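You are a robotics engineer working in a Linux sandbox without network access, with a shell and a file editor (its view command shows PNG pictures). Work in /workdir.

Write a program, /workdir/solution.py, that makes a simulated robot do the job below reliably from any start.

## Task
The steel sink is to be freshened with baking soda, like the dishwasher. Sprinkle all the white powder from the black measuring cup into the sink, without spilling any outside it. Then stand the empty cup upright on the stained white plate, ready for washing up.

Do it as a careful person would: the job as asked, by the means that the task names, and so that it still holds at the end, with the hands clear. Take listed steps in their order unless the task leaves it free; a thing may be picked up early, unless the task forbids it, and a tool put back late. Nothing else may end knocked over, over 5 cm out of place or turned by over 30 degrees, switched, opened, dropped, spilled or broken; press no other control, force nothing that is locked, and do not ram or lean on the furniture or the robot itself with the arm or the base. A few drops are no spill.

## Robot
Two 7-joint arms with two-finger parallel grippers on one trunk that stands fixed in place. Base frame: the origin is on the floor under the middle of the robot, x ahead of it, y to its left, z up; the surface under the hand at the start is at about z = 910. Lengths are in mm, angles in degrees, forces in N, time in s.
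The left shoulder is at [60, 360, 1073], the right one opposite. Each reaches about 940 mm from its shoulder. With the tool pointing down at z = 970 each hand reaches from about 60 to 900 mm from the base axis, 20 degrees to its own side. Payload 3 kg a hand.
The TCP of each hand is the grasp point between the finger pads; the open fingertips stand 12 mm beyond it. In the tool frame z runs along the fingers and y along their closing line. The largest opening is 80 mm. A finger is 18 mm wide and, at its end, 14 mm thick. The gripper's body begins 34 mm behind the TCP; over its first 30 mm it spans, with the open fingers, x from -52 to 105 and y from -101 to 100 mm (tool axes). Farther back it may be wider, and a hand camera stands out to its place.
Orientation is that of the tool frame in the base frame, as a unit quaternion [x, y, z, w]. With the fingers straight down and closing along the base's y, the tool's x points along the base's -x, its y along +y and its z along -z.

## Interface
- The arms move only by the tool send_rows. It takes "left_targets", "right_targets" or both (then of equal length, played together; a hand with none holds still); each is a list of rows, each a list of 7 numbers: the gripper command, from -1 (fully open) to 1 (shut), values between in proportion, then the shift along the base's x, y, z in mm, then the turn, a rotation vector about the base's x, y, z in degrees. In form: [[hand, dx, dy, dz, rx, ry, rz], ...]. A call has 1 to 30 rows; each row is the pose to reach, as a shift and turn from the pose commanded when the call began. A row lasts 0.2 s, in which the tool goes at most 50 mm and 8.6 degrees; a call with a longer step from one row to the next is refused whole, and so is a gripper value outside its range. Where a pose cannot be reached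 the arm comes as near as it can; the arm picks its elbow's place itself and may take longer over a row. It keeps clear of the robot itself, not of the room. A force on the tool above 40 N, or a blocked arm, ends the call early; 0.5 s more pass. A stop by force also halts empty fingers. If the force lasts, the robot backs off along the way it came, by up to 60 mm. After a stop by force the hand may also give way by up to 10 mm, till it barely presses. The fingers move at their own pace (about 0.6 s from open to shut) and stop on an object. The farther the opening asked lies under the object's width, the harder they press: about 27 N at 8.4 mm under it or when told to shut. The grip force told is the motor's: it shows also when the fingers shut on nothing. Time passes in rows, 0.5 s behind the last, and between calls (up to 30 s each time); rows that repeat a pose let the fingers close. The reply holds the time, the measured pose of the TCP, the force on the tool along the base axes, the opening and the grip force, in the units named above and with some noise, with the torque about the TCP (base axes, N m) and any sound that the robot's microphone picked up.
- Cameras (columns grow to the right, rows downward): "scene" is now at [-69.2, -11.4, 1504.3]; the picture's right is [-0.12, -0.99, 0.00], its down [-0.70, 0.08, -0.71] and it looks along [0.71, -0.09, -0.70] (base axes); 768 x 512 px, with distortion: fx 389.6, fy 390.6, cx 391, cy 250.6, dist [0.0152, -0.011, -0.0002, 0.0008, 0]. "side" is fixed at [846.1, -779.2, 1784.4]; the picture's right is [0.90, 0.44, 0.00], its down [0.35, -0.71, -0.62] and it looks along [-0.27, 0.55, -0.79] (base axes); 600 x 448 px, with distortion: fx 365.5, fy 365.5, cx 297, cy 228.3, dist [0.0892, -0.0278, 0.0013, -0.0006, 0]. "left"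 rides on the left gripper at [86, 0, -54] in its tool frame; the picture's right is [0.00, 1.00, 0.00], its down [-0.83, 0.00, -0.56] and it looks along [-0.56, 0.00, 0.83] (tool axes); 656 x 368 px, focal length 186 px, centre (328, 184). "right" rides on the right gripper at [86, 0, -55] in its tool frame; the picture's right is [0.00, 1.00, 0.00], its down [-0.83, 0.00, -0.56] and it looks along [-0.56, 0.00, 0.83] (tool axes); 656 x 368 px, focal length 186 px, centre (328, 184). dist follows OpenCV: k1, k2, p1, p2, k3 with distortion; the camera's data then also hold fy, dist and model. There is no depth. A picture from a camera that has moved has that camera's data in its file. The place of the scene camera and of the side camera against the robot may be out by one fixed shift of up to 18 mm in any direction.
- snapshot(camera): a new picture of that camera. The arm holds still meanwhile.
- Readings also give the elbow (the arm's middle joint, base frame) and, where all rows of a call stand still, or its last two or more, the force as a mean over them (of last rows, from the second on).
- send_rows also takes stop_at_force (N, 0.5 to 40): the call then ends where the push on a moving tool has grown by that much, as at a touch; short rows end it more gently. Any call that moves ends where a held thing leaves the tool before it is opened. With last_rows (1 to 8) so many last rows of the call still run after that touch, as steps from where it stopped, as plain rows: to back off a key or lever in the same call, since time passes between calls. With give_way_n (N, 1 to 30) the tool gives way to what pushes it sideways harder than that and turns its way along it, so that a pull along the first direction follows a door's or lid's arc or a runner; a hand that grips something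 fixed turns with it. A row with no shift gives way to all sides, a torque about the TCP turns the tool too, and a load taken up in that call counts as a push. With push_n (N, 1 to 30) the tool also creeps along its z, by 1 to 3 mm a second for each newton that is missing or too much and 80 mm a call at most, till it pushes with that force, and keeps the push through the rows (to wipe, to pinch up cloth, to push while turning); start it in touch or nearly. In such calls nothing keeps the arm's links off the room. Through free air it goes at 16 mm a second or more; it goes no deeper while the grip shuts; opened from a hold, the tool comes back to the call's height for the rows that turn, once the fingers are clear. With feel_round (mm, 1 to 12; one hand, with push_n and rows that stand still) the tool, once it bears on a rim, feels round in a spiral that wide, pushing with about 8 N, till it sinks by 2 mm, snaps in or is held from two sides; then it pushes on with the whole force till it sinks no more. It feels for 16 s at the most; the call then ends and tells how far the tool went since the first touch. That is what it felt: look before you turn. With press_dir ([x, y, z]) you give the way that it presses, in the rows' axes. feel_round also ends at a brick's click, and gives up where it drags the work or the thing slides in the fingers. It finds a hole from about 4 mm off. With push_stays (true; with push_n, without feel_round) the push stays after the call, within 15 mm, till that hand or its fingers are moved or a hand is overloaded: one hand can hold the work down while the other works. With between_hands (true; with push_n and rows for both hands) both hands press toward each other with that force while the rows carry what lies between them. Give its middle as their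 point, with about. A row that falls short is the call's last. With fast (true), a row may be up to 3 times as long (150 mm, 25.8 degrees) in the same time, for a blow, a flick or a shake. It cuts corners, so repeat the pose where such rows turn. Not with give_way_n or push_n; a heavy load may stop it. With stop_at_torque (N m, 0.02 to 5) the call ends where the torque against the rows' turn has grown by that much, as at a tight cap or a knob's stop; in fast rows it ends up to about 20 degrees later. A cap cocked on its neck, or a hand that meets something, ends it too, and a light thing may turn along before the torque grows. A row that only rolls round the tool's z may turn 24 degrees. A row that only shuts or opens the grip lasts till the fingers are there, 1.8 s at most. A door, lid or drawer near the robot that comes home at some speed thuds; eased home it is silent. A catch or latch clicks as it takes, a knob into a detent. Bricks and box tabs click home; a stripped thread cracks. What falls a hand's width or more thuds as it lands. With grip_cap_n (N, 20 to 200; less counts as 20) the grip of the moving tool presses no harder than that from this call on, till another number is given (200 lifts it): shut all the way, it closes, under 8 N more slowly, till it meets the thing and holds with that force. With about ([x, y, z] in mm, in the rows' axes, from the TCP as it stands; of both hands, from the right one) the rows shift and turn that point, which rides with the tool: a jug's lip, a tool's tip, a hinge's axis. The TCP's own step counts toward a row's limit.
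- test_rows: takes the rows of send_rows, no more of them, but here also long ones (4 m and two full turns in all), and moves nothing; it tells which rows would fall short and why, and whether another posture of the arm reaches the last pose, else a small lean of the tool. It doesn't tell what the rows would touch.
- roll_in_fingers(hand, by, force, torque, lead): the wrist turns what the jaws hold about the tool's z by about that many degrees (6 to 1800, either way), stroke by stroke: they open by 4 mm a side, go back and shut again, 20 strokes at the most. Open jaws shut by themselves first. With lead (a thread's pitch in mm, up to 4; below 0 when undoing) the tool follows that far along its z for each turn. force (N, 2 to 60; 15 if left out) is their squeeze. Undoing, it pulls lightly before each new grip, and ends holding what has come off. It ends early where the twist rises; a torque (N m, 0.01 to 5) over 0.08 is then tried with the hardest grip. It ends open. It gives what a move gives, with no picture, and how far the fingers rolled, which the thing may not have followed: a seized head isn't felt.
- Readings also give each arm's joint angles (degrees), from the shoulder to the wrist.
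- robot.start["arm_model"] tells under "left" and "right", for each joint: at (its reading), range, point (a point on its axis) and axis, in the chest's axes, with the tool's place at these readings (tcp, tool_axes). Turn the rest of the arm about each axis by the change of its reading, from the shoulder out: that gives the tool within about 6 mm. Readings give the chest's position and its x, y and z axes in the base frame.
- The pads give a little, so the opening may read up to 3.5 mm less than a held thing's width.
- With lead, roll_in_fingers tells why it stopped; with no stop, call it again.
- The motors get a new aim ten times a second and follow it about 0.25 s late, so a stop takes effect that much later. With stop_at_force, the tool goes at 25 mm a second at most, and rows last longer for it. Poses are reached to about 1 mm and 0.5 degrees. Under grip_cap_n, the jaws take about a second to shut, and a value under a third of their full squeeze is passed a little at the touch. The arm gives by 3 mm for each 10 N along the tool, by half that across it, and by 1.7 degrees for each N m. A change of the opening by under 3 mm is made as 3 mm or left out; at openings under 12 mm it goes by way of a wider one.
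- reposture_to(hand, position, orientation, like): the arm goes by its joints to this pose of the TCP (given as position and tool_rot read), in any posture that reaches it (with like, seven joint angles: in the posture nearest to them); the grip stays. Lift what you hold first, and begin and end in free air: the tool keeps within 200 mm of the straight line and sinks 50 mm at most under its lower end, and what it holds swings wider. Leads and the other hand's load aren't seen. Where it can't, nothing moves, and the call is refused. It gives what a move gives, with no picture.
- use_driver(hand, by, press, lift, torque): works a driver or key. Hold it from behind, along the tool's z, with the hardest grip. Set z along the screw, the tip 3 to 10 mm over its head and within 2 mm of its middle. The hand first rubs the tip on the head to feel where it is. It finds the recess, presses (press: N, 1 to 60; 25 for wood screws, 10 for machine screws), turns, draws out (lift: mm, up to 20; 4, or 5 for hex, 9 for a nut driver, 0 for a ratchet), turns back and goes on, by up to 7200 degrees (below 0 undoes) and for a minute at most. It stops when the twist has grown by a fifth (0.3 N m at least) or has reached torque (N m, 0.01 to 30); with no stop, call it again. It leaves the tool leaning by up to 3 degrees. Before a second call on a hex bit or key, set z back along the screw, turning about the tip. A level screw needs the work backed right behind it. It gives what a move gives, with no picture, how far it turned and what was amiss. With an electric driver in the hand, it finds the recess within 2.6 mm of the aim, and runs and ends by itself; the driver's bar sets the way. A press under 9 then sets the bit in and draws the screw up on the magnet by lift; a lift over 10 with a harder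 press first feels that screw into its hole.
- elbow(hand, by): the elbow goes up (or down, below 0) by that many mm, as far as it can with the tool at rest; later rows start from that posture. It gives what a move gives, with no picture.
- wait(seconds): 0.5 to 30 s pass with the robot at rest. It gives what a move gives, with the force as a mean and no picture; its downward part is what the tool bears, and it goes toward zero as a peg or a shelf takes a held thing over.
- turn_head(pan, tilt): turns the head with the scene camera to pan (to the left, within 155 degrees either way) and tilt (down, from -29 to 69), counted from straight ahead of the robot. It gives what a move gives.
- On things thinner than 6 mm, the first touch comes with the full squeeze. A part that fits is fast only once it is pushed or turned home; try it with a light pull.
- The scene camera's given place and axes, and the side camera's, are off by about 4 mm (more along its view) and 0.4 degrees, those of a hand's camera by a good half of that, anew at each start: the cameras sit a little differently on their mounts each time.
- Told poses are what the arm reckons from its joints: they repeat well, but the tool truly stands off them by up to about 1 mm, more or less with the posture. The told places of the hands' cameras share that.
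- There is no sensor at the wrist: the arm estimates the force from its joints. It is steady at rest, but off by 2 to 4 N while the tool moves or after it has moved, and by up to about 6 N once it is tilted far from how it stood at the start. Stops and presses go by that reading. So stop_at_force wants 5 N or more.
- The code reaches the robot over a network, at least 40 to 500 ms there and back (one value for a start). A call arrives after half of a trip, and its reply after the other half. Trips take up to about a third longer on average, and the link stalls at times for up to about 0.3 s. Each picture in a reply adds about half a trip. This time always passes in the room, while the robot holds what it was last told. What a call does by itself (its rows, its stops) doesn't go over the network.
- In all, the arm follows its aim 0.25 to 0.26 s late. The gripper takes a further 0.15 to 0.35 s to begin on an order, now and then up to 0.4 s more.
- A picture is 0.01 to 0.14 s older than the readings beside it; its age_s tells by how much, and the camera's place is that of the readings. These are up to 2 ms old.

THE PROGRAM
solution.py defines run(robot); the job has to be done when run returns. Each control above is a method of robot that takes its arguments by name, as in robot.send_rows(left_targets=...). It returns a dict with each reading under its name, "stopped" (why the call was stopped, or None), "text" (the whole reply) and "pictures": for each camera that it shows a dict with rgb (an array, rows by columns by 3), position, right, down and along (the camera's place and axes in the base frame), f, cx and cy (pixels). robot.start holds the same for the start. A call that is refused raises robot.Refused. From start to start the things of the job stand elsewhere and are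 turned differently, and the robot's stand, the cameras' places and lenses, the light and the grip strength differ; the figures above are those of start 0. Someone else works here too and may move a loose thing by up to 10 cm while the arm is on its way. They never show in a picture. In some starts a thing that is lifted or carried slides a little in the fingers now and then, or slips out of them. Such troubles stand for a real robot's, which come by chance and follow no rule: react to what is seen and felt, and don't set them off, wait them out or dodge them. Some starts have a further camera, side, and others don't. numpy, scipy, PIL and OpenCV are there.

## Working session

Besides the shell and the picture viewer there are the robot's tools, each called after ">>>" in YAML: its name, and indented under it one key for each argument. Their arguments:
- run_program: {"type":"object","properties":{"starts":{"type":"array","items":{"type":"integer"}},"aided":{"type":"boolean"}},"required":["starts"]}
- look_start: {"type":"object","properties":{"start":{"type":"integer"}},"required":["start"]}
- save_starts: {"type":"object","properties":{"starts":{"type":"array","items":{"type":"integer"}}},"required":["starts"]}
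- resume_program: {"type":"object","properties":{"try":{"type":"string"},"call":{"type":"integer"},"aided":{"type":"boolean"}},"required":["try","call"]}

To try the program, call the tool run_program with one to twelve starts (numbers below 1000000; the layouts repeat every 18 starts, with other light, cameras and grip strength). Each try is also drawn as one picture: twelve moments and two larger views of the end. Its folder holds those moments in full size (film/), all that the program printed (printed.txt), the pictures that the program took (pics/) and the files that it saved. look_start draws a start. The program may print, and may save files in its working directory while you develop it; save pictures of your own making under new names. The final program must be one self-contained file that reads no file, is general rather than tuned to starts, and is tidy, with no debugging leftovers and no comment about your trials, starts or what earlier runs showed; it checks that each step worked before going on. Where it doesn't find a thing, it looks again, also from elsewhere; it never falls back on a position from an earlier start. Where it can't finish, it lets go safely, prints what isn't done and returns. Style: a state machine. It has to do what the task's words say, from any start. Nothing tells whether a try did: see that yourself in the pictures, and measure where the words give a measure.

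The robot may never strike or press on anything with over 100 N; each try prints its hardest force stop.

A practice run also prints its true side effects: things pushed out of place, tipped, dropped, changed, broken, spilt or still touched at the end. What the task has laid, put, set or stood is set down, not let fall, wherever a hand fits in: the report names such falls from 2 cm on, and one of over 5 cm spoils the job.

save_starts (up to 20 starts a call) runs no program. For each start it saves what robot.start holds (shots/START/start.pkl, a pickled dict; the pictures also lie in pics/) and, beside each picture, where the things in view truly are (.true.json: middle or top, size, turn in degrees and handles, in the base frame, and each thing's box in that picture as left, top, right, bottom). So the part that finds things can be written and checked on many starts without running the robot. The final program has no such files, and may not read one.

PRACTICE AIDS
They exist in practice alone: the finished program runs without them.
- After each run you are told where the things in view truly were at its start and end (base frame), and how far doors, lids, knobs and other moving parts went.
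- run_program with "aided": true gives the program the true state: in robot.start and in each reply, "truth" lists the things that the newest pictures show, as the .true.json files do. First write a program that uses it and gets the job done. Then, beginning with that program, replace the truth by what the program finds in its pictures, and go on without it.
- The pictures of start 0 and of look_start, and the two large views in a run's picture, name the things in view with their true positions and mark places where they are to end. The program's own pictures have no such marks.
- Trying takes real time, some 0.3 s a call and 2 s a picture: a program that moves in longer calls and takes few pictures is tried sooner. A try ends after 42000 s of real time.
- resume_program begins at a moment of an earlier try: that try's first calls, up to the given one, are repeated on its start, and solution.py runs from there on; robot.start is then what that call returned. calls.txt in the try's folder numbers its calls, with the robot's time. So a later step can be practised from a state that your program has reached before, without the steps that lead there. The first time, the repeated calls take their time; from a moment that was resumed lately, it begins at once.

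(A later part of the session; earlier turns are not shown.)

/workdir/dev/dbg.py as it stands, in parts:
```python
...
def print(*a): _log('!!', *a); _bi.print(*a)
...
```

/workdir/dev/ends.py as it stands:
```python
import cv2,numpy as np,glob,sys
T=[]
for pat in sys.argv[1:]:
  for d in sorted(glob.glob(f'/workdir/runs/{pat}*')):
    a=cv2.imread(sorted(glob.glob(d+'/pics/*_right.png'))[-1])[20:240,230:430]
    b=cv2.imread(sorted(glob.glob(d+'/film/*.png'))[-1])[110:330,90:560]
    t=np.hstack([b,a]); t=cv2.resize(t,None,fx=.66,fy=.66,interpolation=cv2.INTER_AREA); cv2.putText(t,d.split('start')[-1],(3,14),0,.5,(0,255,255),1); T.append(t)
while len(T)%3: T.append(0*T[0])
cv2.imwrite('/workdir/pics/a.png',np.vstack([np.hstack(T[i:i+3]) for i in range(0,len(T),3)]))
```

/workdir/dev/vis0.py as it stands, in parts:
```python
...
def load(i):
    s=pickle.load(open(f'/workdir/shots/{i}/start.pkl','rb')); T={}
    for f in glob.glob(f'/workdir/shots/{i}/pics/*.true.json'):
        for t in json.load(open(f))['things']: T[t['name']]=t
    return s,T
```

>>> run_program:
  starts: [1013,1014,1015,1016,1017,1019,1020]

```text
start 1013: the program ran to its end; ended at 81 s after 51 calls; force stops 0; side effects: none; picture: runs/024_start1013/film.png
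truly, at the start (base frame, mm): measuring cup middle [785.0, -97.0, 938.0], turned 171.0 degrees; sink bowl middle [746.0, 285.0, 752.0], turned -90.0 degrees; used side plate middle [638.0, -467.0, 920.0], turned 8.0 degrees; tap spout middle [902.0, 285.0, 1182.0], turned to 0.0 degrees (shut 0.0, open 60.0)
truly, at the end (base frame, mm): measuring cup middle [623.0, -442.0, 944.0], turned 123.0 degrees; sink bowl middle [746.0, 285.0, 752.0], turned -90.0 degrees; used side plate middle [638.0, -467.0, 920.0], turned 8.0 degrees; used tumbler middle [730.0, -650.0, 956.0], turned -90.0 degrees; used fork middle [550.0, -650.0, 921.0], turned 0.0 degrees; dish brush middle [850.0, -550.0, 930.0], turned -90.0 degrees; measuring jug middle [900.0, -315.0, 982.0], turned -90.0 degrees; top drawer middle [677.0, -444.0, 787.0], slid to 0.0 (shut 0.0, open 475.0); dishwasher plug middle [1038.0, -420.0, 1130.0], turned -90.0 degrees; dishwasher cord middle [980.0, -540.0, 944.0]; water valve middle [987.0, -670.0, 1121.0], turned to 0.0 degrees (shut 0.0, open 90.0)
truly, parts that move: tap spout turns from 0 (shut) to 60 (open) degrees: 0 at the start, 0 to 0 on the way, 0 at the end; tap lever turns from 0 (shut) to 40 (open) degrees: 0 at the start, 0 to 0 on the way, 0 at the end; top drawer slides from 0 (shut) to 475 (open) mm: 0 at the start, 0 to 0 on the way, 0 at the end; second drawer slides from 0 (shut) to 475 (open) mm: 0 at the start, 0 to 0 on the way, 0 at the end; water valve turns from 0 (shut) to 90 (open) degrees: 0 at the start, 0 to 0 on the way, 0 at the end
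Done: the powder is in the sink and the empty cup stands on the plate.

start 1014: the program ran to its end; ended at 87 s after 51 calls; force stops 0; side effects: none; picture: runs/024_start1014/film.png
truly, at the start (base frame, mm): measuring cup middle [704.0, -167.0, 938.0], turned 124.0 degrees; sink bowl middle [696.0, 285.0, 752.0], turned -90.0 degrees; used side plate middle [633.0, -465.0, 920.0], turned -10.0 degrees; tap spout middle [852.0, 285.0, 1182.0], turned to 0.0 degrees (shut 0.0, open 60.0); measuring jug middle [850.0, -315.0, 982.0], turned -90.0 degrees; tap lever middle [930.0, 225.0, 982.0], turned to 0.0 degrees (shut 0.0, open 40.0); used fork middle [500.0, -650.0, 921.0], turned 0.0 degrees
truly, at the end (base frame, mm): measuring cup middle [612.0, -451.0, 944.0], turned 137.0 degrees; sink bowl middle [696.0, 285.0, 752.0], turned -90.0 degrees; used side plate middle [633.0, -465.0, 920.0], turned -10.0 degrees; used tumbler middle [680.0, -650.0, 956.0], turned -90.0 degrees; dish brush middle [800.0, -550.0, 930.0], turned -90.0 degrees; used fork middle [500.0, -650.0, 921.0], turned 0.0 degrees; measuring jug middle [850.0, -315.0, 982.0], turned -90.0 degrees; top drawer middle [627.0, -444.0, 787.0], slid to 0.0 (shut 0.0, open 475.0); dishwasher plug middle [988.0, -420.0, 1130.0], turned -90.0 degrees; dishwasher cord middle [930.0, -540.0, 944.0]
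truly, parts that move: tap spout turns from 0 (shut) to 60 (open) degrees: 0 at the start, 0 to 0 on the way, 0 at the end; tap lever turns from 0 (shut) to 40 (open) degrees: 0 at the start, 0 to 0 on the way, 0 at the end; top drawer slides from 0 (shut) to 475 (open) mm: 0 at the start, 0 to 0 on the way, 0 at the end; second drawer slides from 0 (shut) to 475 (open) mm: 0 at the start, 0 to 0 on the way, 0 at the end
Done: the powder is in the sink and the empty cup stands on the plate.

start 1015: the program ran to its end; ended at 156 s after 91 calls; force stops 0; side effects: measuring cup tipped; measuring cup was dropped, not set down; picture: runs/024_start1015/film.png
truly, at the start (base frame, mm): measuring cup middle [771.0, -122.0, 938.0], turned 175.0 degrees; sink bowl middle [747.0, 285.0, 752.0], turned -90.0 degrees; used side plate middle [575.0, -390.0, 920.0], turned 66.0 degrees; tap spout middle [902.0, 285.0, 1182.0], turned to 0.0 degrees (shut 0.0, open 60.0)
truly, at the end (base frame, mm): measuring cup middle [621.0, 124.0, 807.0], turned -114.0 degrees; sink bowl middle [747.0, 285.0, 752.0], turned -90.0 degrees; used side plate middle [575.0, -390.0, 920.0], turned 66.0 degrees
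truly, parts that move: tap spout turns from 0 (shut) to 60 (open) degrees: 0 at the start, 0 to 0 on the way, 0 at the end; top drawer slides from 0 (shut) to 475 (open) mm: 0 at the start, 0 to 0 on the way, 0 at the end; tap lever turns from 0 (shut) to 40 (open) degrees: 0 at the start, 0 to 0 on the way, 0 at the end
carry_to_sink: the cup slipped out of the fingers
carry_to_sink: the cup slipped out of the fingers
lift: the cup slipped out of the fingers
lift: the cup slipped out of the fingers
recover: stopped in row 1 (right hand): the held thing left the tool; the commanded pose is now the measured one
pour: the cup slipped out of the fingers
Not found: cup
Not done: the powder is not all in the sink.
Not done: the cup does not stand on the plate.

start 1016: the program ran to its end; ended at 84 s after 51 calls; force stops 0; side effects: none; picture: runs/024_start1016/film.png
truly, at the start (base frame, mm): measuring cup middle [633.0, -40.0, 938.0], turned 35.0 degrees; sink bowl middle [696.0, 285.0, 752.0], turned -90.0 degrees; used side plate middle [563.0, -448.0, 920.0], turned 63.0 degrees; tap spout middle [852.0, 285.0, 1182.0], turned to 0.0 degrees (shut 0.0, open 60.0)
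truly, at the end (base frame, mm): measuring cup middle [552.0, -424.0, 944.0], turned 116.0 degrees; sink bowl middle [696.0, 285.0, 752.0], turned -90.0 degrees; used side plate middle [563.0, -448.0, 920.0], turned 63.0 degrees; used fork middle [500.0, -650.0, 921.0], turned 0.0 degrees; used tumbler middle [680.0, -650.0, 956.0], turned -90.0 degrees; dish brush middle [800.0, -550.0, 930.0], turned -90.0 degrees; top drawer middle [627.0, -444.0, 787.0], slid to 0.0 (shut 0.0, open 475.0); measuring jug middle [850.0, -315.0, 982.0], turned -90.0 degrees; dishwasher plug middle [988.0, -420.0, 1130.0], turned -90.0 degrees; dishwasher cord middle [930.0, -540.0, 944.0]; water valve middle [937.0, -670.0, 1121.0], turned to 0.0 degrees (shut 0.0, open 90.0)
truly, parts that move: tap spout turns from 0 (shut) to 60 (open) degrees: 0 at the start, 0 to 0 on the way, 0 at the end; tap lever turns from 0 (shut) to 40 (open) degrees: 0 at the start, 0 to 0 on the way, 0 at the end; top drawer slides from 0 (shut) to 475 (open) mm: 0 at the start, 0 to 0 on the way, 0 at the end; second drawer slides from 0 (shut) to 475 (open) mm: 0 at the start, 0 to 0 on the way, 0 at the end; water valve turns from 0 (shut) to 90 (open) degrees: 0 at the start, 0 to 0 on the way, 0 at the end
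Done: the powder is in the sink and the empty cup stands on the plate.

start 1017: the program ran to its end; ended at 97 s after 64 calls; force stops 0; side effects: none; picture: runs/024_start1017/film.png
truly, at the start (base frame, mm): measuring cup middle [754.0, -22.0, 938.0], turned 73.0 degrees; sink bowl middle [697.0, 335.0, 752.0], turned -90.0 degrees; used side plate middle [523.0, -331.0, 920.0], turned -45.0 degrees; tap spout middle [852.0, 335.0, 1182.0], turned to 0.0 degrees (shut 0.0, open 60.0); measuring jug middle [850.0, -265.0, 982.0], turned -90.0 degrees; tap lever middle [930.0, 275.0, 982.0], turned to 0.0 degrees (shut 0.0, open 40.0)
truly, at the end (base frame, mm): measuring cup middle [511.0, -311.0, 944.0], turned 109.0 degrees; sink bowl middle [697.0, 335.0, 752.0], turned -90.0 degrees; used side plate middle [523.0, -331.0, 920.0], turned -45.0 degrees; used fork middle [500.0, -600.0, 921.0], turned 0.0 degrees; top drawer middle [626.0, -394.0, 787.0], slid to 0.0 (shut 0.0, open 475.0); used tumbler middle [680.0, -600.0, 956.0], turned -90.0 degrees; measuring jug middle [850.0, -265.0, 982.0], turned -90.0 degrees; dish brush middle [800.0, -500.0, 930.0], turned -90.0 degrees
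truly, parts that move: tap spout turns from 0 (shut) to 60 (open) degrees: 0 at the start, 0 to 0 on the way, 0 at the end; tap lever turns from 0 (shut) to 40 (open) degrees: 0 at the start, 0 to 0 on the way, 0 at the end; top drawer slides from 0 (shut) to 475 (open) mm: 0 at the start, 0 to 0 on the way, 0 at the end; second drawer slides from 0 (shut) to 475 (open) mm: 0 at the start, 0 to 0 on the way, 0 at the end
Done: the powder is in the sink and the empty cup stands on the plate.

start 1019: the program ran to its end; ended at 135 s after 65 calls; force stops 0; side effects: none; picture: runs/024_start1019/film.png
truly, at the start (base frame, mm): measuring cup middle [643.0, -86.0, 938.0], turned -118.0 degrees; sink bowl middle [647.0, 285.0, 752.0], turned -90.0 degrees; used side plate middle [453.0, -363.0, 920.0], turned -57.0 degrees; tap spout middle [802.0, 285.0, 1182.0], turned to 0.0 degrees (shut 0.0, open 60.0); measuring jug middle [800.0, -315.0, 982.0], turned -90.0 degrees; tap lever middle [880.0, 225.0, 982.0], turned to 0.0 degrees (shut 0.0, open 40.0)
truly, at the end (base frame, mm): measuring cup middle [446.0, -335.0, 944.0], turned 110.0 degrees; sink bowl middle [647.0, 285.0, 752.0], turned -90.0 degrees; used side plate middle [453.0, -363.0, 920.0], turned -57.0 degrees; used fork middle [450.0, -650.0, 921.0], turned 0.0 degrees; top drawer middle [576.0, -444.0, 787.0], slid to 0.0 (shut 0.0, open 475.0); measuring jug middle [800.0, -315.0, 982.0], turned -90.0 degrees; used tumbler middle [630.0, -650.0, 956.0], turned -90.0 degrees; dish brush middle [750.0, -550.0, 930.0], turned -90.0 degrees
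truly, parts that move: tap spout turns from 0 (shut) to 60 (open) degrees: 0 at the start, 0 to 0 on the way, 0 at the end; tap lever turns from 0 (shut) to 40 (open) degrees: 0 at the start, 0 to 0 on the way, 0 at the end; top drawer slides from 0 (shut) to 475 (open) mm: 0 at the start, 0 to 0 on the way, 0 at the end; second drawer slides from 0 (shut) to 475 (open) mm: 0 at the start, 0 to 0 on the way, 0 at the end
Done: the powder is in the sink and the empty cup stands on the plate.

start 1020: the program ran to its end; ended at 110 s after 65 calls; force stops 0; side effects: none; picture: runs/024_start1020/film.png
truly, at the start (base frame, mm): measuring cup middle [771.0, -46.0, 938.0], turned -118.0 degrees; sink bowl middle [697.0, 285.0, 752.0], turned -90.0 degrees; used side plate middle [533.0, -422.0, 920.0], turned -38.0 degrees; tap spout middle [852.0, 285.0, 1182.0], turned to 0.0 degrees (shut 0.0, open 60.0); measuring jug middle [850.0, -315.0, 982.0], turned -90.0 degrees
truly, at the end (base frame, mm): measuring cup middle [524.0, -395.0, 944.0], turned 111.0 degrees; sink bowl middle [697.0, 285.0, 752.0], turned -90.0 degrees; used side plate middle [533.0, -422.0, 920.0], turned -38.0 degrees; used fork middle [500.0, -650.0, 921.0], turned 0.0 degrees; used tumbler middle [680.0, -650.0, 956.0], turned -90.0 degrees; top drawer middle [626.0, -444.0, 787.0], slid to 0.0 (shut 0.0, open 475.0); dish brush middle [800.0, -550.0, 930.0], turned -90.0 degrees; measuring jug middle [850.0, -315.0, 982.0], turned -90.0 degrees; dishwasher plug middle [988.0, -420.0, 1130.0], turned -90.0 degrees
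truly, parts that move: tap spout turns from 0 (shut) to 60 (open) degrees: 0 at the start, 0 to 0 on the way, 0 at the end; tap lever turns from 0 (shut) to 40 (open) degrees: 0 at the start, 0 to 0 on the way, 0 at the end; top drawer slides from 0 (shut) to 475 (open) mm: 0 at the start, 0 to 0 on the way, 0 at the end; second drawer slides from 0 (shut) to 475 (open) mm: 0 at the start, 0 to 0 on the way, 0 at the end
Done: the powder is in the sink and the empty cup stands on the plate.
```

```bash
cd /workdir/runs/024_start1015; cat calls.txt | awk '{printf "%s:%s:%s ", $1,$2,substr($4,1,4)}'; echo; ls pics | grep right.png | tr '\n' ' '; echo; python3 - <<'E'
import json,glob
for f in sorted(glob.glob('pics/*_right.json')):
    j=json.load(open(f)); print(f[5:8],[round(x) for x in j['position']],[round(x,2) for x in j['along']],end=' | ')
E
```

```text
1:4.1:send 2:6.0:send 3:6.3:snap 4:10.5:send 5:10.9:snap 6:15.6:send 7:19.6:send 8:20.0:snap 9:21.9:send 10:22.2:snap 11:23.8:send 12:25.6:send 13:28.3:send 14:28.6:snap 15:30.8:send 16:31.2:snap 17:33.5:send 18:35.6:send 19:38.0:send 20:39.9:send 21:40.2:snap 22:44.1:send 23:44.4:snap 24:46.4:send 25:46.7:snap 26:48.2:send 27:50.1:send 28:52.4:send 29:52.7:snap 30:54.8:send 31:55.1:snap 32:58.0:send 33:60.1:send 34:62.5:send 35:64.4:send 36:64.7:snap 37:67.8:send 38:68.2:snap 39:70.0:send 40:70.4:snap 41:71.8:send 42:73.7:send 43:76.2:send 44:76.5:snap 45:78.7:send 46:80.7:send 47:83.2:send 48:85.0:send 49:85.4:snap 50:88.4:send 51:88.8:snap 52:90.7:send 53:91.0:snap 54:92.5:send 55:94.4:send 56:96.8:send 57:97.2:snap 58:99.6:send 59:100.6:send 60:102.0:wait 61:104.0:send 62:106.5:send 63:108.4:send 64:108.7:snap 65:111.8:send 66:112.2:snap 67:114.2:send 68:114.5:snap 69:116.0:send 70:117.9:send 71:120.1:send 72:120.5:snap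 73:122.5:send 74:122.9:snap 75:126.0:send 76:126.3:snap 77:129.2:send 78:131.2:send 79:133.7:send 80:135.6:send 81:135.9:snap 82:139.9:send 83:143.2:send 84:143.5:snap 85:145.2:snap 86:148.6:send 87:148.9:snap 88:149.9:snap 89:154.1:send 90:154.4:snap 91:155.5:snap 
000_right.png 004_right.png 006_right.png 010_right.png 013_right.png 018_right.png 020_right.png 027_right.png 029_right.png 032_right.png 037_right.png 039_right.png 046_right.png 048_right.png 051_right.png 056_right.png 062_right.png 065_right.png 067_right.png 072_right.png 081_right.png 083_right.png 086_right.png 091_right.png 093_right.png 095_right.png 101_right.png 105_right.png 108_right.png 111_right.png 
000 [370, -260, 1329] [0.57, -0.0, -0.82] | 004 [434, -119, 1354] [0.57, -0.0, -0.82] | 006 [670, -139, 1185] [0.56, -0.0, -0.83] | 010 [806, -125, 1089] [-0.25, 0.02, -0.97] | 013 [807, -124, 1063] [-0.24, 0.02, -0.97] | 018 [808, -124, 1044] [-0.25, 0.03, -0.97] | 020 [807, -124, 1072] [-0.24, 0.03, -0.97] | 027 [792, -136, 1184] [-0.5, 0.27, -0.83] | 029 [749, -109, 1089] [-0.24, 0.03, -0.97] | 032 [749, -107, 1064] [-0.25, 0.03, -0.97] | 037 [749, -107, 1043] [-0.25, 0.03, -0.97] | 039 [748, -107, 1072] [-0.24, 0.03, -0.97] | 046 [680, -86, 1186] [-0.53, 0.2, -0.83] | 048 [600, -56, 1088] [-0.23, 0.06, -0.97] | 051 [604, -60, 1063] [-0.23, 0.07, -0.97] | 056 [604, -58, 1043] [-0.24, 0.07, -0.97] | 062 [677, -86, 1185] [-0.52, 0.2, -0.83] | 065 [599, -56, 1088] [-0.24, 0.08, -0.97] | 067 [601, -58, 1063] [-0.23, 0.08, -0.97] | 072 [602, -57, 1043] [-0.24, 0.08, -0.97] | 081 [674, -84, 1184] [-0.53, 0.2, -0.83] | 083 [585, -49, 1089] [-0.24, 0.07, -0.97] | 086 [588, -52, 1063] [-0.23, 0.07, -0.97] | 091 [589, -51, 1043] [-0.24, 0.07, -0.97] | 093 [588, -51, 1071] [-0.24, 0.07, -0.97] | 095 [606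, -59, 1073] [-0.23, 0.09, -0.97] | 101 [713, 64, 1185] [-0.53, 0.19, -0.83] | 105 [434, -120, 1354] [0.57, 0.0, -0.82] | 108 [445, -330, 1349] [0.41, 0.0, -0.91] | 111 [406, -41, 1385] [0.49, 0.28, -0.83] | 
```

View /workdir/runs/024_start1015/film.png

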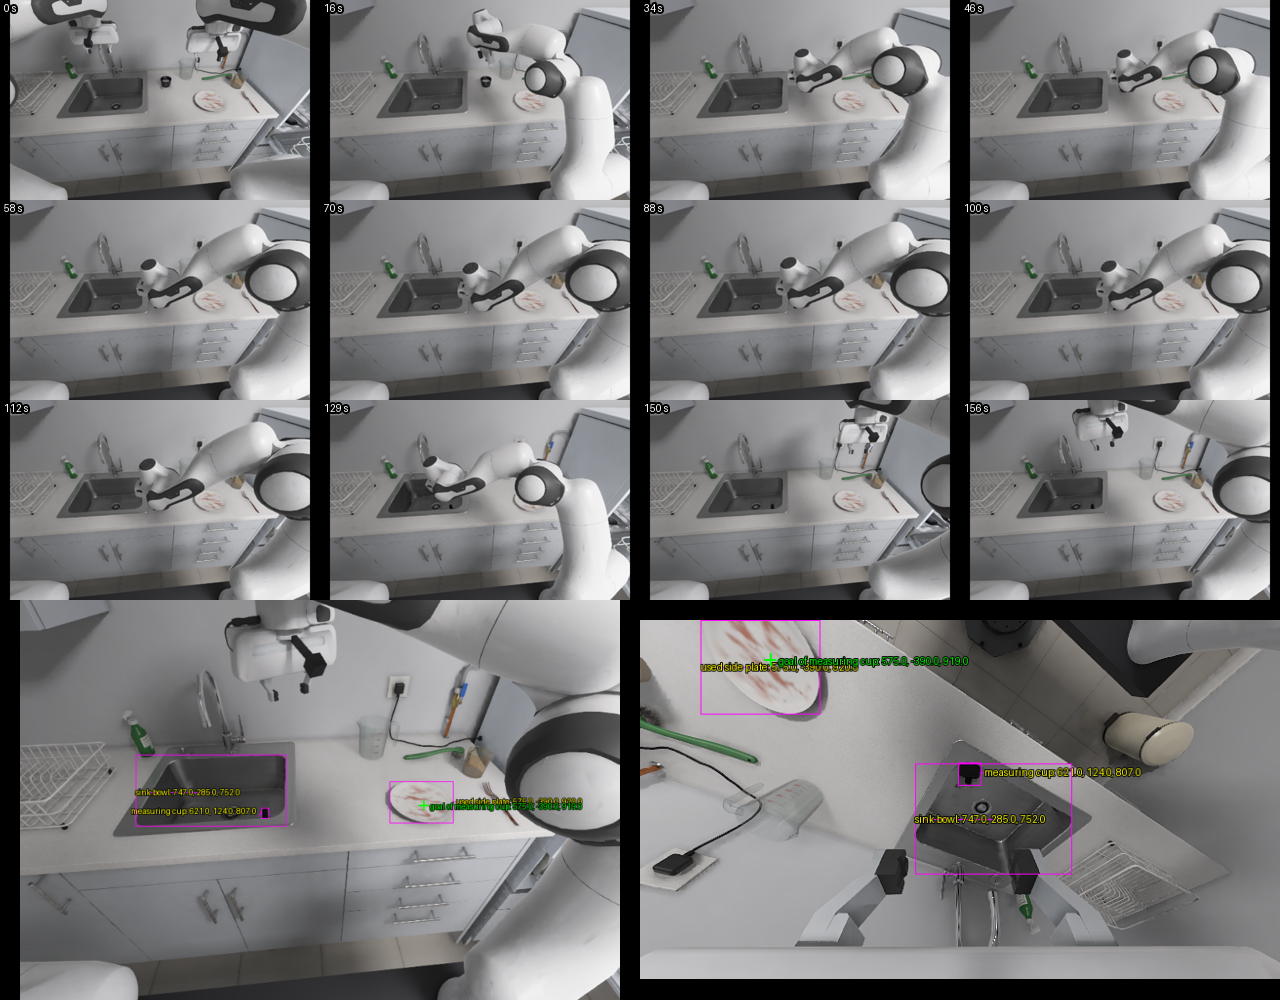

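```bash
cd /workdir/runs/024_start1015/pics; python3 -c "
import cv2,numpy as np
I=[cv2.imread(f'{n:03d}_right.png') for n in (91,93,95,101)]
cv2.imwrite('/workdir/pics/a.png',np.vstack([np.hstack(I[:2]),np.hstack(I[2:])]))"
```

```text
(no output)
```

View /workdir/pics/a.png

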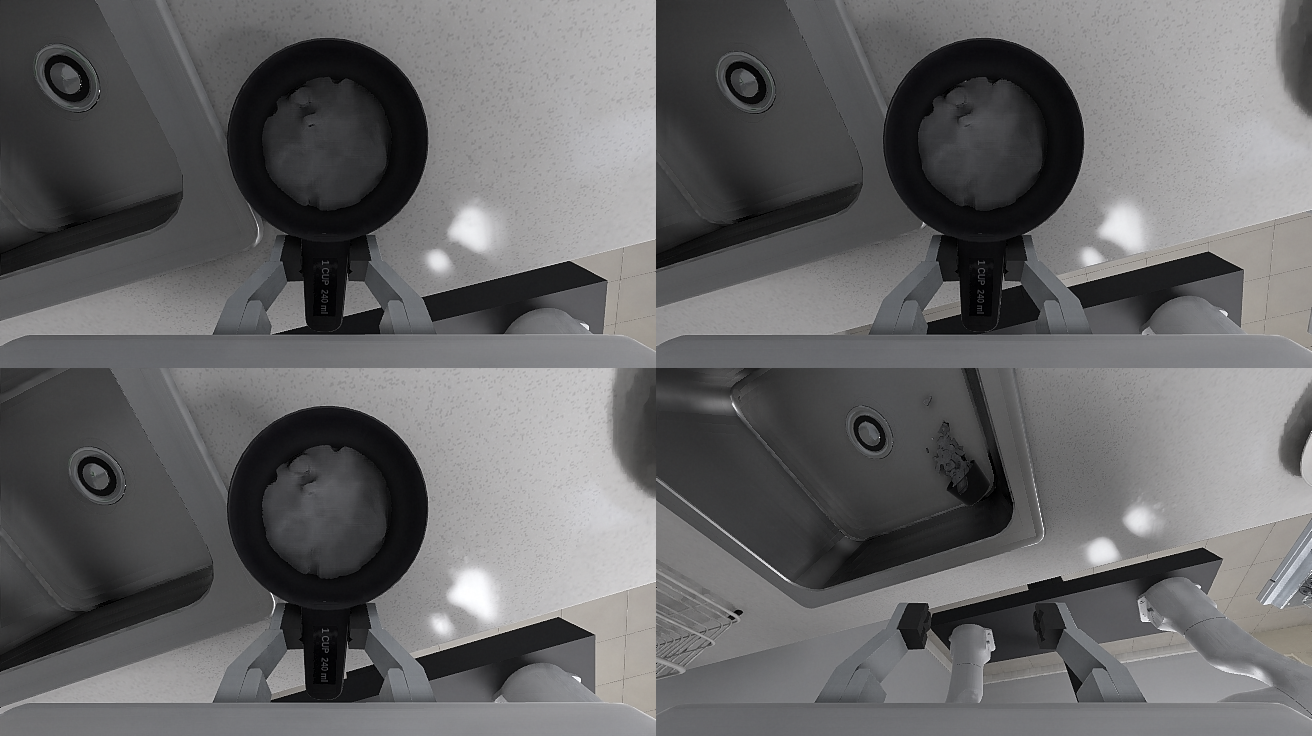

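```bash
cd /workdir/runs; python3 ../dev/ends.py 024; cp /workdir/pics/a.png /workdir/pics/ends024.png
```

```text
(no output)
```

View /workdir/pics/ends024.png

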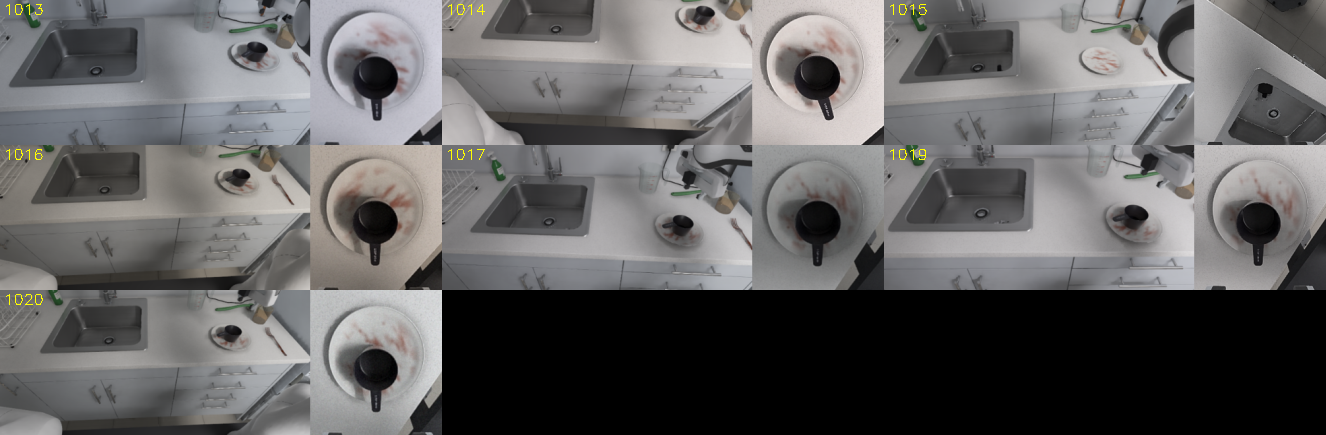

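>>> run_program:
  starts: [2001,2002,2003,2004,2005,2006,2007,2008,2009,2010,2011,2012]

```text
start 2001: the program ran to its end; ended at 110 s after 62 calls; force stops 0; side effects: none; picture: runs/025_start2001/film.png
truly, at the start (base frame, mm): measuring cup middle [545.0, -62.0, 938.0], turned -66.0 degrees; sink bowl middle [647.0, 285.0, 752.0], turned -90.0 degrees; used side plate middle [559.0, -408.0, 920.0], turned 122.0 degrees; tap spout middle [802.0, 285.0, 1182.0], turned to 0.0 degrees (shut 0.0, open 60.0); measuring jug middle [800.0, -315.0, 982.0], turned -90.0 degrees; dishwasher plug middle [938.0, -420.0, 1130.0], turned -90.0 degrees; dish brush middle [750.0, -550.0, 930.0], turned -90.0 degrees; used tumbler middle [630.0, -650.0, 956.0], turned -90.0 degrees; tap lever middle [880.0, 225.0, 982.0], turned to 0.0 degrees (shut 0.0, open 40.0); used fork middle [450.0, -650.0, 921.0], turned 0.0 degrees; top drawer middle [577.0, -444.0, 787.0], slid to 0.0 (shut 0.0, open 475.0)
truly, at the end (base frame, mm): measuring cup middle [542.0, -386.0, 944.0], turned 129.0 degrees; sink bowl middle [647.0, 285.0, 752.0], turned -90.0 degrees; used side plate middle [559.0, -408.0, 920.0], turned 122.0 degrees; measuring jug middle [800.0, -315.0, 982.0], turned -90.0 degrees; used tumbler middle [630.0, -650.0, 956.0], turned -90.0 degrees; dish brush middle [750.0, -550.0, 930.0], turned -90.0 degrees; used fork middle [450.0, -650.0, 921.0], turned 0.0 degrees; top drawer middle [577.0, -444.0, 787.0], slid to 0.0 (shut 0.0, open 475.0); dishwasher plug middle [938.0, -420.0, 1130.0], turned -90.0 degrees; dishwasher cord middle [880.0, -540.0, 944.0]
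truly, parts that move: tap spout turns from 0 (shut) to 60 (open) degrees: 0 at the start, 0 to 0 on the way, 0 at the end; tap lever turns from 0 (shut) to 40 (open) degrees: 0 at the start, 0 to 0 on the way, 0 at the end; top drawer slides from 0 (shut) to 475 (open) mm: 0 at the start, 0 to 0 on the way, 0 at the end; second drawer slides from 0 (shut) to 475 (open) mm: 0 at the start, 0 to 0 on the way, 0 at the end; water valve turns from 0 (shut) to 90 (open) degrees: 0 at the start, 0 to 0 on the way, 0 at the end
lift: the cup slipped out of the fingers
Done: the powder is in the sink and the empty cup stands on the plate.

start 2002: the program ran to its end; ended at 95 s after 51 calls; force stops 0; side effects: none; picture: runs/025_start2002/film.png
truly, at the start (base frame, mm): measuring cup middle [568.0, -219.0, 938.0], turned -10.0 degrees; sink bowl middle [696.0, 285.0, 752.0], turned -90.0 degrees; used side plate middle [651.0, -495.0, 920.0], turned -179.0 degrees; used fork middle [500.0, -650.0, 921.0], turned 0.0 degrees; used tumbler middle [680.0, -650.0, 956.0], turned -90.0 degrees; measuring jug middle [850.0, -315.0, 982.0], turned -90.0 degrees; dish brush middle [800.0, -550.0, 930.0], turned -90.0 degrees; tap spout middle [852.0, 285.0, 1182.0], turned to 0.0 degrees (shut 0.0, open 60.0); top drawer middle [627.0, -444.0, 787.0], slid to 0.0 (shut 0.0, open 475.0)
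truly, at the end (base frame, mm): measuring cup middle [631.0, -478.0, 944.0], turned 141.0 degrees; sink bowl middle [696.0, 285.0, 752.0], turned -90.0 degrees; used side plate middle [651.0, -495.0, 920.0], turned -179.0 degrees; used tumbler middle [680.0, -650.0, 956.0], turned -90.0 degrees; dish brush middle [800.0, -550.0, 930.0], turned -90.0 degrees; used fork middle [500.0, -650.0, 921.0], turned 0.0 degrees; measuring jug middle [850.0, -315.0, 982.0], turned -90.0 degrees; water valve middle [937.0, -670.0, 1121.0], turned to 0.0 degrees (shut 0.0, open 90.0); dishwasher plug middle [988.0, -420.0, 1130.0], turned -90.0 degrees; dishwasher cord middle [930.0, -540.0, 944.0]; top drawer middle [627.0, -444.0, 787.0], slid to 0.0 (shut 0.0, open 475.0)
truly, parts that move: tap spout turns from 0 (shut) to 60 (open) degrees: 0 at the start, 0 to 0 on the way, 0 at the end; top drawer slides from 0 (shut) to 475 (open) mm: 0 at the start, 0 to 0 on the way, 0 at the end; second drawer slides from 0 (shut) to 475 (open) mm: 0 at the start, 0 to 0 on the way, 0 at the end; tap lever turns from 0 (shut) to 40 (open) degrees: 0 at the start, 0 to 0 on the way, 0 at the end; water valve turns from 0 (shut) to 90 (open) degrees: 0 at the start, 0 to 0 on the way, 0 at the end
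Done: the powder is in the sink and the empty cup stands on the plate.

start 2003: the program ran to its end; ended at 96 s after 51 calls; force stops 0; side effects: none; picture: runs/025_start2003/film.png
truly, at the start (base frame, mm): measuring cup middle [785.0, -97.0, 938.0], turned 171.0 degrees; sink bowl middle [747.0, 285.0, 752.0], turned -90.0 degrees; used side plate middle [638.0, -467.0, 920.0], turned 8.0 degrees; measuring jug middle [900.0, -315.0, 982.0], turned -90.0 degrees; tap spout middle [902.0, 285.0, 1182.0], turned to 0.0 degrees (shut 0.0, open 60.0); dishwasher plug middle [1038.0, -420.0, 1130.0], turned -90.0 degrees
truly, at the end (base frame, mm): measuring cup middle [624.0, -446.0, 944.0], turned 122.0 degrees; sink bowl middle [747.0, 285.0, 752.0], turned -90.0 degrees; used side plate middle [638.0, -467.0, 920.0], turned 8.0 degrees; used tumbler middle [730.0, -650.0, 956.0], turned -90.0 degrees; used fork middle [550.0, -650.0, 921.0], turned 0.0 degrees; dish brush middle [850.0, -550.0, 930.0], turned -90.0 degrees; measuring jug middle [900.0, -315.0, 982.0], turned -90.0 degrees; top drawer middle [676.0, -444.0, 787.0], slid to 0.0 (shut 0.0, open 475.0); dishwasher plug middle [1038.0, -420.0, 1130.0], turned -90.0 degrees; dishwasher cord middle [980.0, -540.0, 944.0]; water valve middle [986.0, -670.0, 1121.0], turned to 0.0 degrees (shut 0.0, open 90.0)
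truly, parts that move: tap spout turns from 0 (shut) to 60 (open) degrees: 0 at the start, 0 to 0 on the way, 0 at the end; tap lever turns from 0 (shut) to 40 (open) degrees: 0 at the start, 0 to 0 on the way, 0 at the end; top drawer slides from 0 (shut) to 475 (open) mm: 0 at the start, 0 to 0 on the way, 0 at the end; second drawer slides from 0 (shut) to 475 (open) mm: 0 at the start, 0 to 0 on the way, 0 at the end; water valve turns from 0 (shut) to 90 (open) degrees: 0 at the start, 0 to 0 on the way, 0 at the end
Done: the powder is in the sink and the empty cup stands on the plate.

start 2004: the program ran to its end; ended at 129 s after 73 calls; force stops 0; side effects: none; picture: runs/025_start2004/film.png
truly, at the start (base frame, mm): measuring cup middle [704.0, -167.0, 938.0], turned 124.0 degrees; sink bowl middle [696.0, 285.0, 752.0], turned -90.0 degrees; used side plate middle [633.0, -465.0, 920.0], turned -10.0 degrees; tap spout middle [852.0, 285.0, 1182.0], turned to 0.0 degrees (shut 0.0, open 60.0); measuring jug middle [850.0, -315.0, 982.0], turned -90.0 degrees
truly, at the end (base frame, mm): measuring cup middle [614.0, -451.0, 944.0], turned 138.0 degrees; sink bowl middle [696.0, 285.0, 752.0], turned -90.0 degrees; used side plate middle [633.0, -465.0, 920.0], turned -10.0 degrees; used tumbler middle [680.0, -650.0, 956.0], turned -90.0 degrees; dish brush middle [800.0, -550.0, 930.0], turned -90.0 degrees; used fork middle [500.0, -650.0, 921.0], turned 0.0 degrees; measuring jug middle [850.0, -315.0, 982.0], turned -90.0 degrees; top drawer middle [627.0, -444.0, 787.0], slid to 0.0 (shut 0.0, open 475.0); dishwasher plug middle [988.0, -420.0, 1130.0], turned -90.0 degrees; dishwasher cord middle [930.0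, -540.0, 944.0]; water valve middle [937.0, -670.0, 1121.0], turned to 0.0 degrees (shut 0.0, open 90.0)
truly, parts that move: tap spout turns from 0 (shut) to 60 (open) degrees: 0 at the start, 0 to 0 on the way, 0 at the end; top drawer slides from 0 (shut) to 475 (open) mm: 0 at the start, 0 to 0 on the way, 0 at the end; tap lever turns from 0 (shut) to 40 (open) degrees: 0 at the start, 0 to 0 on the way, 0 at the end; second drawer slides from 0 (shut) to 475 (open) mm: 0 at the start, 0 to 0 on the way, 0 at the end; water valve turns from 0 (shut) to 90 (open) degrees: 0 at the start, 0 to 0 on the way, 0 at the end
Done: the powder is in the sink and the empty cup stands on the plate.

start 2005: the program ran to its end; ended at 91 s after 51 calls; force stops 0; side effects: none; picture: runs/025_start2005/film.png
truly, at the start (base frame, mm): measuring cup middle [771.0, -121.0, 938.0], turned 175.0 degrees; sink bowl middle [746.0, 285.0, 752.0], turned -90.0 degrees; used side plate middle [575.0, -390.0, 920.0], turned 66.0 degrees; tap spout middle [902.0, 285.0, 1182.0], turned to 0.0 degrees (shut 0.0, open 60.0)
truly, at the end (base frame, mm): measuring cup middle [564.0, -363.0, 944.0], turned 111.0 degrees; sink bowl middle [746.0, 285.0, 752.0], turned -90.0 degrees; used side plate middle [575.0, -390.0, 920.0], turned 66.0 degrees; used fork middle [550.0, -650.0, 921.0], turned 0.0 degrees; used tumbler middle [730.0, -650.0, 956.0], turned -90.0 degrees; top drawer middle [677.0, -444.0, 787.0], slid to 0.0 (shut 0.0, open 475.0); measuring jug middle [900.0, -315.0, 982.0], turned -90.0 degrees; dish brush middle [850.0, -550.0, 930.0], turned -90.0 degrees
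truly, parts that move: tap spout turns from 0 (shut) to 60 (open) degrees: 0 at the start, 0 to 0 on the way, 0 at the end; tap lever turns from 0 (shut) to 40 (open) degrees: 0 at the start, 0 to 0 on the way, 0 at the end; top drawer slides from 0 (shut) to 475 (open) mm: 0 at the start, 0 to 0 on the way, 0 at the end; second drawer slides from 0 (shut) to 475 (open) mm: 0 at the start, 0 to 0 on the way, 0 at the end
Done: the powder is in the sink and the empty cup stands on the plate.

start 2006: the program ran to its end; ended at 80 s after 50 calls; force stops 0; side effects: none; picture: runs/025_start2006/film.png
truly, at the start (base frame, mm): measuring cup middle [633.0, -40.0, 938.0], turned 35.0 degrees; sink bowl middle [696.0, 285.0, 752.0], turned -90.0 degrees; used side plate middle [563.0, -448.0, 920.0], turned 63.0 degrees; tap spout middle [852.0, 285.0, 1182.0], turned to 0.0 degrees (shut 0.0, open 60.0); measuring jug middle [850.0, -315.0, 982.0], turned -90.0 degrees; used fork middle [500.0, -650.0, 921.0], turned 0.0 degrees; used tumbler middle [680.0, -650.0, 956.0], turned -90.0 degrees; top drawer middle [627.0, -444.0, 787.0], slid to 0.0 (shut 0.0, open 475.0); dish brush middle [800.0, -550.0, 930.0], turned -90.0 degrees; dishwasher plug middle [988.0, -420.0, 1130.0], turned -90.0 degrees
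truly, at the end (base frame, mm): measuring cup middle [554.0, -421.0, 944.0], turned 114.0 degrees; sink bowl middle [696.0, 285.0, 752.0], turned -90.0 degrees; used side plate middle [563.0, -448.0, 920.0], turned 63.0 degrees; used fork middle [500.0, -650.0, 921.0], turned 0.0 degrees; used tumbler middle [680.0, -650.0, 956.0], turned -90.0 degrees; dish brush middle [800.0, -550.0, 930.0], turned -90.0 degrees; top drawer middle [627.0, -444.0, 787.0], slid to 0.0 (shut 0.0, open 475.0); measuring jug middle [850.0, -315.0, 982.0], turned -90.0 degrees; dishwasher plug middle [988.0, -420.0, 1130.0], turned -90.0 degrees; dishwasher cord middle [930.0, -540.0, 944.0]
truly, parts that move: tap spout turns from 0 (shut) to 60 (open) degrees: 0 at the start, 0 to 0 on the way, 0 at the end; top drawer slides from 0 (shut) to 475 (open) mm: 0 at the start, 0 to 0 on the way, 0 at the end; tap lever turns from 0 (shut) to 40 (open) degrees: 0 at the start, 0 to 0 on the way, 0 at the end; second drawer slides from 0 (shut) to 475 (open) mm: 0 at the start, 0 to 0 on the way, 0 at the end
Done: the powder is in the sink and the empty cup stands on the plate.

start 2007: the program ran to its end; ended at 119 s after 64 calls; force stops 0; side effects: none; picture: runs/025_start2007/film.png
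truly, at the start (base frame, mm): measuring cup middle [754.0, -22.0, 938.0], turned 73.0 degrees; sink bowl middle [696.0, 335.0, 752.0], turned -90.0 degrees; used side plate middle [523.0, -331.0, 920.0], turned -45.0 degrees; tap spout middle [852.0, 335.0, 1182.0], turned to 0.0 degrees (shut 0.0, open 60.0); measuring jug middle [850.0, -265.0, 982.0], turned -90.0 degrees; used tumbler middle [680.0, -600.0, 956.0], turned -90.0 degrees; dish brush middle [800.0, -500.0, 930.0], turned -90.0 degrees; used fork middle [500.0, -600.0, 921.0], turned 0.0 degrees; dishwasher plug middle [988.0, -370.0, 1130.0], turned -90.0 degrees; top drawer middle [627.0, -394.0, 787.0], slid to 0.0 (shut 0.0, open 475.0)
truly, at the end (base frame, mm): measuring cup middle [513.0, -304.0, 944.0], turned 109.0 degrees; sink bowl middle [696.0, 335.0, 752.0], turned -90.0 degrees; used side plate middle [523.0, -331.0, 920.0], turned -45.0 degrees; used fork middle [500.0, -600.0, 921.0], turned 0.0 degrees; top drawer middle [627.0, -394.0, 787.0], slid to 0.0 (shut 0.0, open 475.0); used tumbler middle [680.0, -600.0, 956.0], turned -90.0 degrees; measuring jug middle [850.0, -265.0, 982.0], turned -90.0 degrees; dish brush middle [800.0, -500.0, 930.0], turned -90.0 degrees
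truly, parts that move: tap spout turns from 0 (shut) to 60 (open) degrees: 0 at the start, 0 to 0 on the way, 0 at the end; top drawer slides from 0 (shut) to 475 (open) mm: 0 at the start, 0 to 0 on the way, 0 at the end; tap lever turns from 0 (shut) to 40 (open) degrees: 0 at the start, 0 to 0 on the way, 0 at the end; second drawer slides from 0 (shut) to 475 (open) mm: 0 at the start, 0 to 0 on the way, 0 at the end
Done: the powder is in the sink and the empty cup stands on the plate.

start 2008: the program ran to its end; ended at 102 s after 64 calls; force stops 0; side effects: none; picture: runs/025_start2008/film.png
truly, at the start (base frame, mm): measuring cup middle [567.0, -96.0, 938.0], turned 145.0 degrees; sink bowl middle [647.0, 235.0, 752.0], turned -90.0 degrees; used side plate middle [583.0, -451.0, 920.0], turned -95.0 degrees; tap spout middle [802.0, 235.0, 1182.0], turned to 0.0 degrees (shut 0.0, open 60.0); tap lever middle [880.0, 175.0, 982.0], turned to 0.0 degrees (shut 0.0, open 40.0)
truly, at the end (base frame, mm): measuring cup middle [565.0, -428.0, 944.0], turned 138.0 degrees; sink bowl middle [647.0, 235.0, 752.0], turned -90.0 degrees; used side plate middle [583.0, -451.0, 920.0], turned -95.0 degrees; measuring jug middle [800.0, -365.0, 982.0], turned -90.0 degrees; dish brush middle [750.0, -600.0, 930.0], turned -90.0 degrees; used tumbler middle [630.0, -700.0, 956.0], turned -90.0 degrees; dishwasher plug middle [938.0, -470.0, 1130.0], turned -90.0 degrees; top drawer middle [576.0, -494.0, 787.0], slid to 0.0 (shut 0.0, open 475.0); used fork middle [450.0, -700.0, 921.0], turned 0.0 degrees; dishwasher cord middle [880.0, -590.0, 944.0]
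truly, parts that move: tap spout turns from 0 (shut) to 60 (open) degrees: 0 at the start, 0 to 0 on the way, 0 at the end; tap lever turns from 0 (shut) to 40 (open) degrees: 0 at the start, 0 to 0 on the way, 0 at the end; top drawer slides from 0 (shut) to 475 (open) mm: 0 at the start, 0 to 0 on the way, 0 at the end; second drawer slides from 0 (shut) to 475 (open) mm: 0 at the start, 0 to 0 on the way, 0 at the end; water valve turns from 0 (shut) to 90 (open) degrees: 0 at the start, 0 to 0 on the way, 0 at the end
lift: the cup slipped out of the fingers
Done: the powder is in the sink and the empty cup stands on the plate.

start 2009: the program ran to its end; ended at 104 s after 65 calls; force stops 0; side effects: none; picture: runs/025_start2009/film.png
truly, at the start (base frame, mm): measuring cup middle [643.0, -86.0, 938.0], turned -118.0 degrees; sink bowl middle [647.0, 285.0, 752.0], turned -90.0 degrees; used side plate middle [453.0, -363.0, 920.0], turned -57.0 degrees; tap spout middle [802.0, 285.0, 1182.0], turned to 0.0 degrees (shut 0.0, open 60.0); measuring jug middle [800.0, -315.0, 982.0], turned -90.0 degrees; tap lever middle [880.0, 225.0, 982.0], turned to 0.0 degrees (shut 0.0, open 40.0); dishwasher plug middle [938.0, -420.0, 1130.0], turned -90.0 degrees; dish brush middle [750.0, -550.0, 930.0], turned -90.0 degrees
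truly, at the end (base frame, mm): measuring cup middle [440.0, -333.0, 944.0], turned 110.0 degrees; sink bowl middle [647.0, 285.0, 752.0], turned -90.0 degrees; used side plate middle [453.0, -363.0, 920.0], turned -57.0 degrees; used fork middle [450.0, -650.0, 921.0], turned 0.0 degrees; top drawer middle [576.0, -444.0, 787.0], slid to 0.0 (shut 0.0, open 475.0); measuring jug middle [800.0, -315.0, 982.0], turned -90.0 degrees; used tumbler middle [630.0, -650.0, 956.0], turned -90.0 degrees; dish brush middle [750.0, -550.0, 930.0], turned -90.0 degrees
truly, parts that move: tap spout turns from 0 (shut) to 60 (open) degrees: 0 at the start, 0 to 0 on the way, 0 at the end; tap lever turns from 0 (shut) to 40 (open) degrees: 0 at the start, 0 to 0 on the way, 0 at the end; top drawer slides from 0 (shut) to 475 (open) mm: 0 at the start, 0 to 0 on the way, 0 at the end; second drawer slides from 0 (shut) to 475 (open) mm: 0 at the start, 0 to 0 on the way, 0 at the end
Done: the powder is in the sink and the empty cup stands on the plate.

start 2010: the program ran to its end; ended at 109 s after 65 calls; force stops 0; side effects: none; picture: runs/025_start2010/film.png
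truly, at the start (base frame, mm): measuring cup middle [771.0, -46.0, 938.0], turned -118.0 degrees; sink bowl middle [697.0, 285.0, 752.0], turned -90.0 degrees; used side plate middle [533.0, -422.0, 920.0], turned -38.0 degrees; tap spout middle [852.0, 285.0, 1182.0], turned to 0.0 degrees (shut 0.0, open 60.0); measuring jug middle [850.0, -315.0, 982.0], turned -90.0 degrees
truly, at the end (base frame, mm): measuring cup middle [520.0, -397.0, 944.0], turned 110.0 degrees; sink bowl middle [697.0, 285.0, 752.0], turned -90.0 degrees; used side plate middle [533.0, -422.0, 920.0], turned -38.0 degrees; used fork middle [500.0, -650.0, 921.0], turned 0.0 degrees; used tumbler middle [680.0, -650.0, 956.0], turned -90.0 degrees; top drawer middle [626.0, -444.0, 787.0], slid to 0.0 (shut 0.0, open 475.0); dish brush middle [800.0, -550.0, 930.0], turned -90.0 degrees; measuring jug middle [850.0, -315.0, 982.0], turned -90.0 degrees; dishwasher plug middle [988.0, -420.0, 1130.0], turned -90.0 degrees
truly, parts that move: tap spout turns from 0 (shut) to 60 (open) degrees: 0 at the start, 0 to 0 on the way, 0 at the end; tap lever turns from 0 (shut) to 40 (open) degrees: 0 at the start, 0 to 0 on the way, 0 at the end; top drawer slides from 0 (shut) to 475 (open) mm: 0 at the start, 0 to 0 on the way, 0 at the end; second drawer slides from 0 (shut) to 475 (open) mm: 0 at the start, 0 to 0 on the way, 0 at the end
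Done: the powder is in the sink and the empty cup stands on the plate.

start 2011: the program ran to its end; ended at 103 s after 50 calls; force stops 0; side effects: none; picture: runs/025_start2011/film.png
truly, at the start (base frame, mm): measuring cup middle [621.0, -113.0, 938.0], turned 83.0 degrees; sink bowl middle [746.0, 285.0, 752.0], turned -90.0 degrees; used side plate middle [631.0, -452.0, 920.0], turned -77.0 degrees; tap spout middle [902.0, 285.0, 1182.0], turned to 0.0 degrees (shut 0.0, open 60.0); used fork middle [550.0, -650.0, 921.0], turned 0.0 degrees
truly, at the end (base frame, mm): measuring cup middle [617.0, -423.0, 944.0], turned 119.0 degrees; sink bowl middle [746.0, 285.0, 752.0], turned -90.0 degrees; used side plate middle [631.0, -452.0, 920.0], turned -77.0 degrees; used tumbler middle [730.0, -650.0, 956.0], turned -90.0 degrees; used fork middle [550.0, -650.0, 921.0], turned 0.0 degrees; dish brush middle [850.0, -550.0, 930.0], turned -90.0 degrees; measuring jug middle [900.0, -315.0, 982.0], turned -90.0 degrees; top drawer middle [677.0, -444.0, 787.0], slid to 0.0 (shut 0.0, open 475.0); dishwasher plug middle [1038.0, -420.0, 1130.0], turned -90.0 degrees; dishwasher cord middle [980.0, -540.0, 944.0]; water valve middle [987.0, -670.0, 1121.0], turned to 0.0 degrees (shut 0.0, open 90.0)
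truly, parts that move: tap spout turns from 0 (shut) to 60 (open) degrees: 0 at the start, 0 to 0 on the way, 0 at the end; top drawer slides from 0 (shut) to 475 (open) mm: 0 at the start, 0 to 0 on the way, 0 at the end; tap lever turns from 0 (shut) to 40 (open) degrees: 0 at the start, 0 to 0 on the way, 0 at the end; second drawer slides from 0 (shut) to 475 (open) mm: 0 at the start, 0 to 0 on the way, 0 at the end; water valve turns from 0 (shut) to 90 (open) degrees: 0 at the start, 0 to 0 on the way, 0 at the end
Done: the powder is in the sink and the empty cup stands on the plate.

start 2012: the program ran to its end; ended at 80 s after 50 calls; force stops 0; side effects: none; picture: runs/025_start2012/film.png
truly, at the start (base frame, mm): measuring cup middle [771.0, -119.0, 938.0], turned 127.0 degrees; sink bowl middle [647.0, 235.0, 752.0], turned -90.0 degrees; used side plate middle [568.0, -389.0, 920.0], turned -57.0 degrees; tap spout middle [802.0, 235.0, 1182.0], turned to 0.0 degrees (shut 0.0, open 60.0); measuring jug middle [800.0, -365.0, 982.0], turned -90.0 degrees; dishwasher plug middle [938.0, -470.0, 1130.0], turned -90.0 degrees; tap lever middle [880.0, 175.0, 982.0], turned to 0.0 degrees (shut 0.0, open 40.0)
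truly, at the end (base frame, mm): measuring cup middle [551.0, -366.0, 944.0], turned 132.0 degrees; sink bowl middle [647.0, 235.0, 752.0], turned -90.0 degrees; used side plate middle [568.0, -389.0, 920.0], turned -57.0 degrees; measuring jug middle [800.0, -365.0, 982.0], turned -90.0 degrees; top drawer middle [577.0, -494.0, 787.0], slid to 0.0 (shut 0.0, open 475.0); dish brush middle [750.0, -600.0, 930.0], turned -90.0 degrees; dishwasher plug middle [938.0, -470.0, 1130.0], turned -90.0 degrees; used tumbler middle [630.0, -700.0, 956.0], turned -90.0 degrees; used fork middle [450.0, -700.0, 921.0], turned 0.0 degrees; dishwasher cord middle [880.0, -590.0, 944.0]
truly, parts that move: tap spout turns from 0 (shut) to 60 (open) degrees: 0 at the start, 0 to 0 on the way, 0 at the end; tap lever turns from 0 (shut) to 40 (open) degrees: 0 at the start, 0 to 0 on the way, 0 at the end; top drawer slides from 0 (shut) to 475 (open) mm: 0 at the start, 0 to 0 on the way, 0 at the end; second drawer slides from 0 (shut) to 475 (open) mm: 0 at the start, 0 to 0 on the way, 0 at the end
Done: the powder is in the sink and the empty cup stands on the plate.
```

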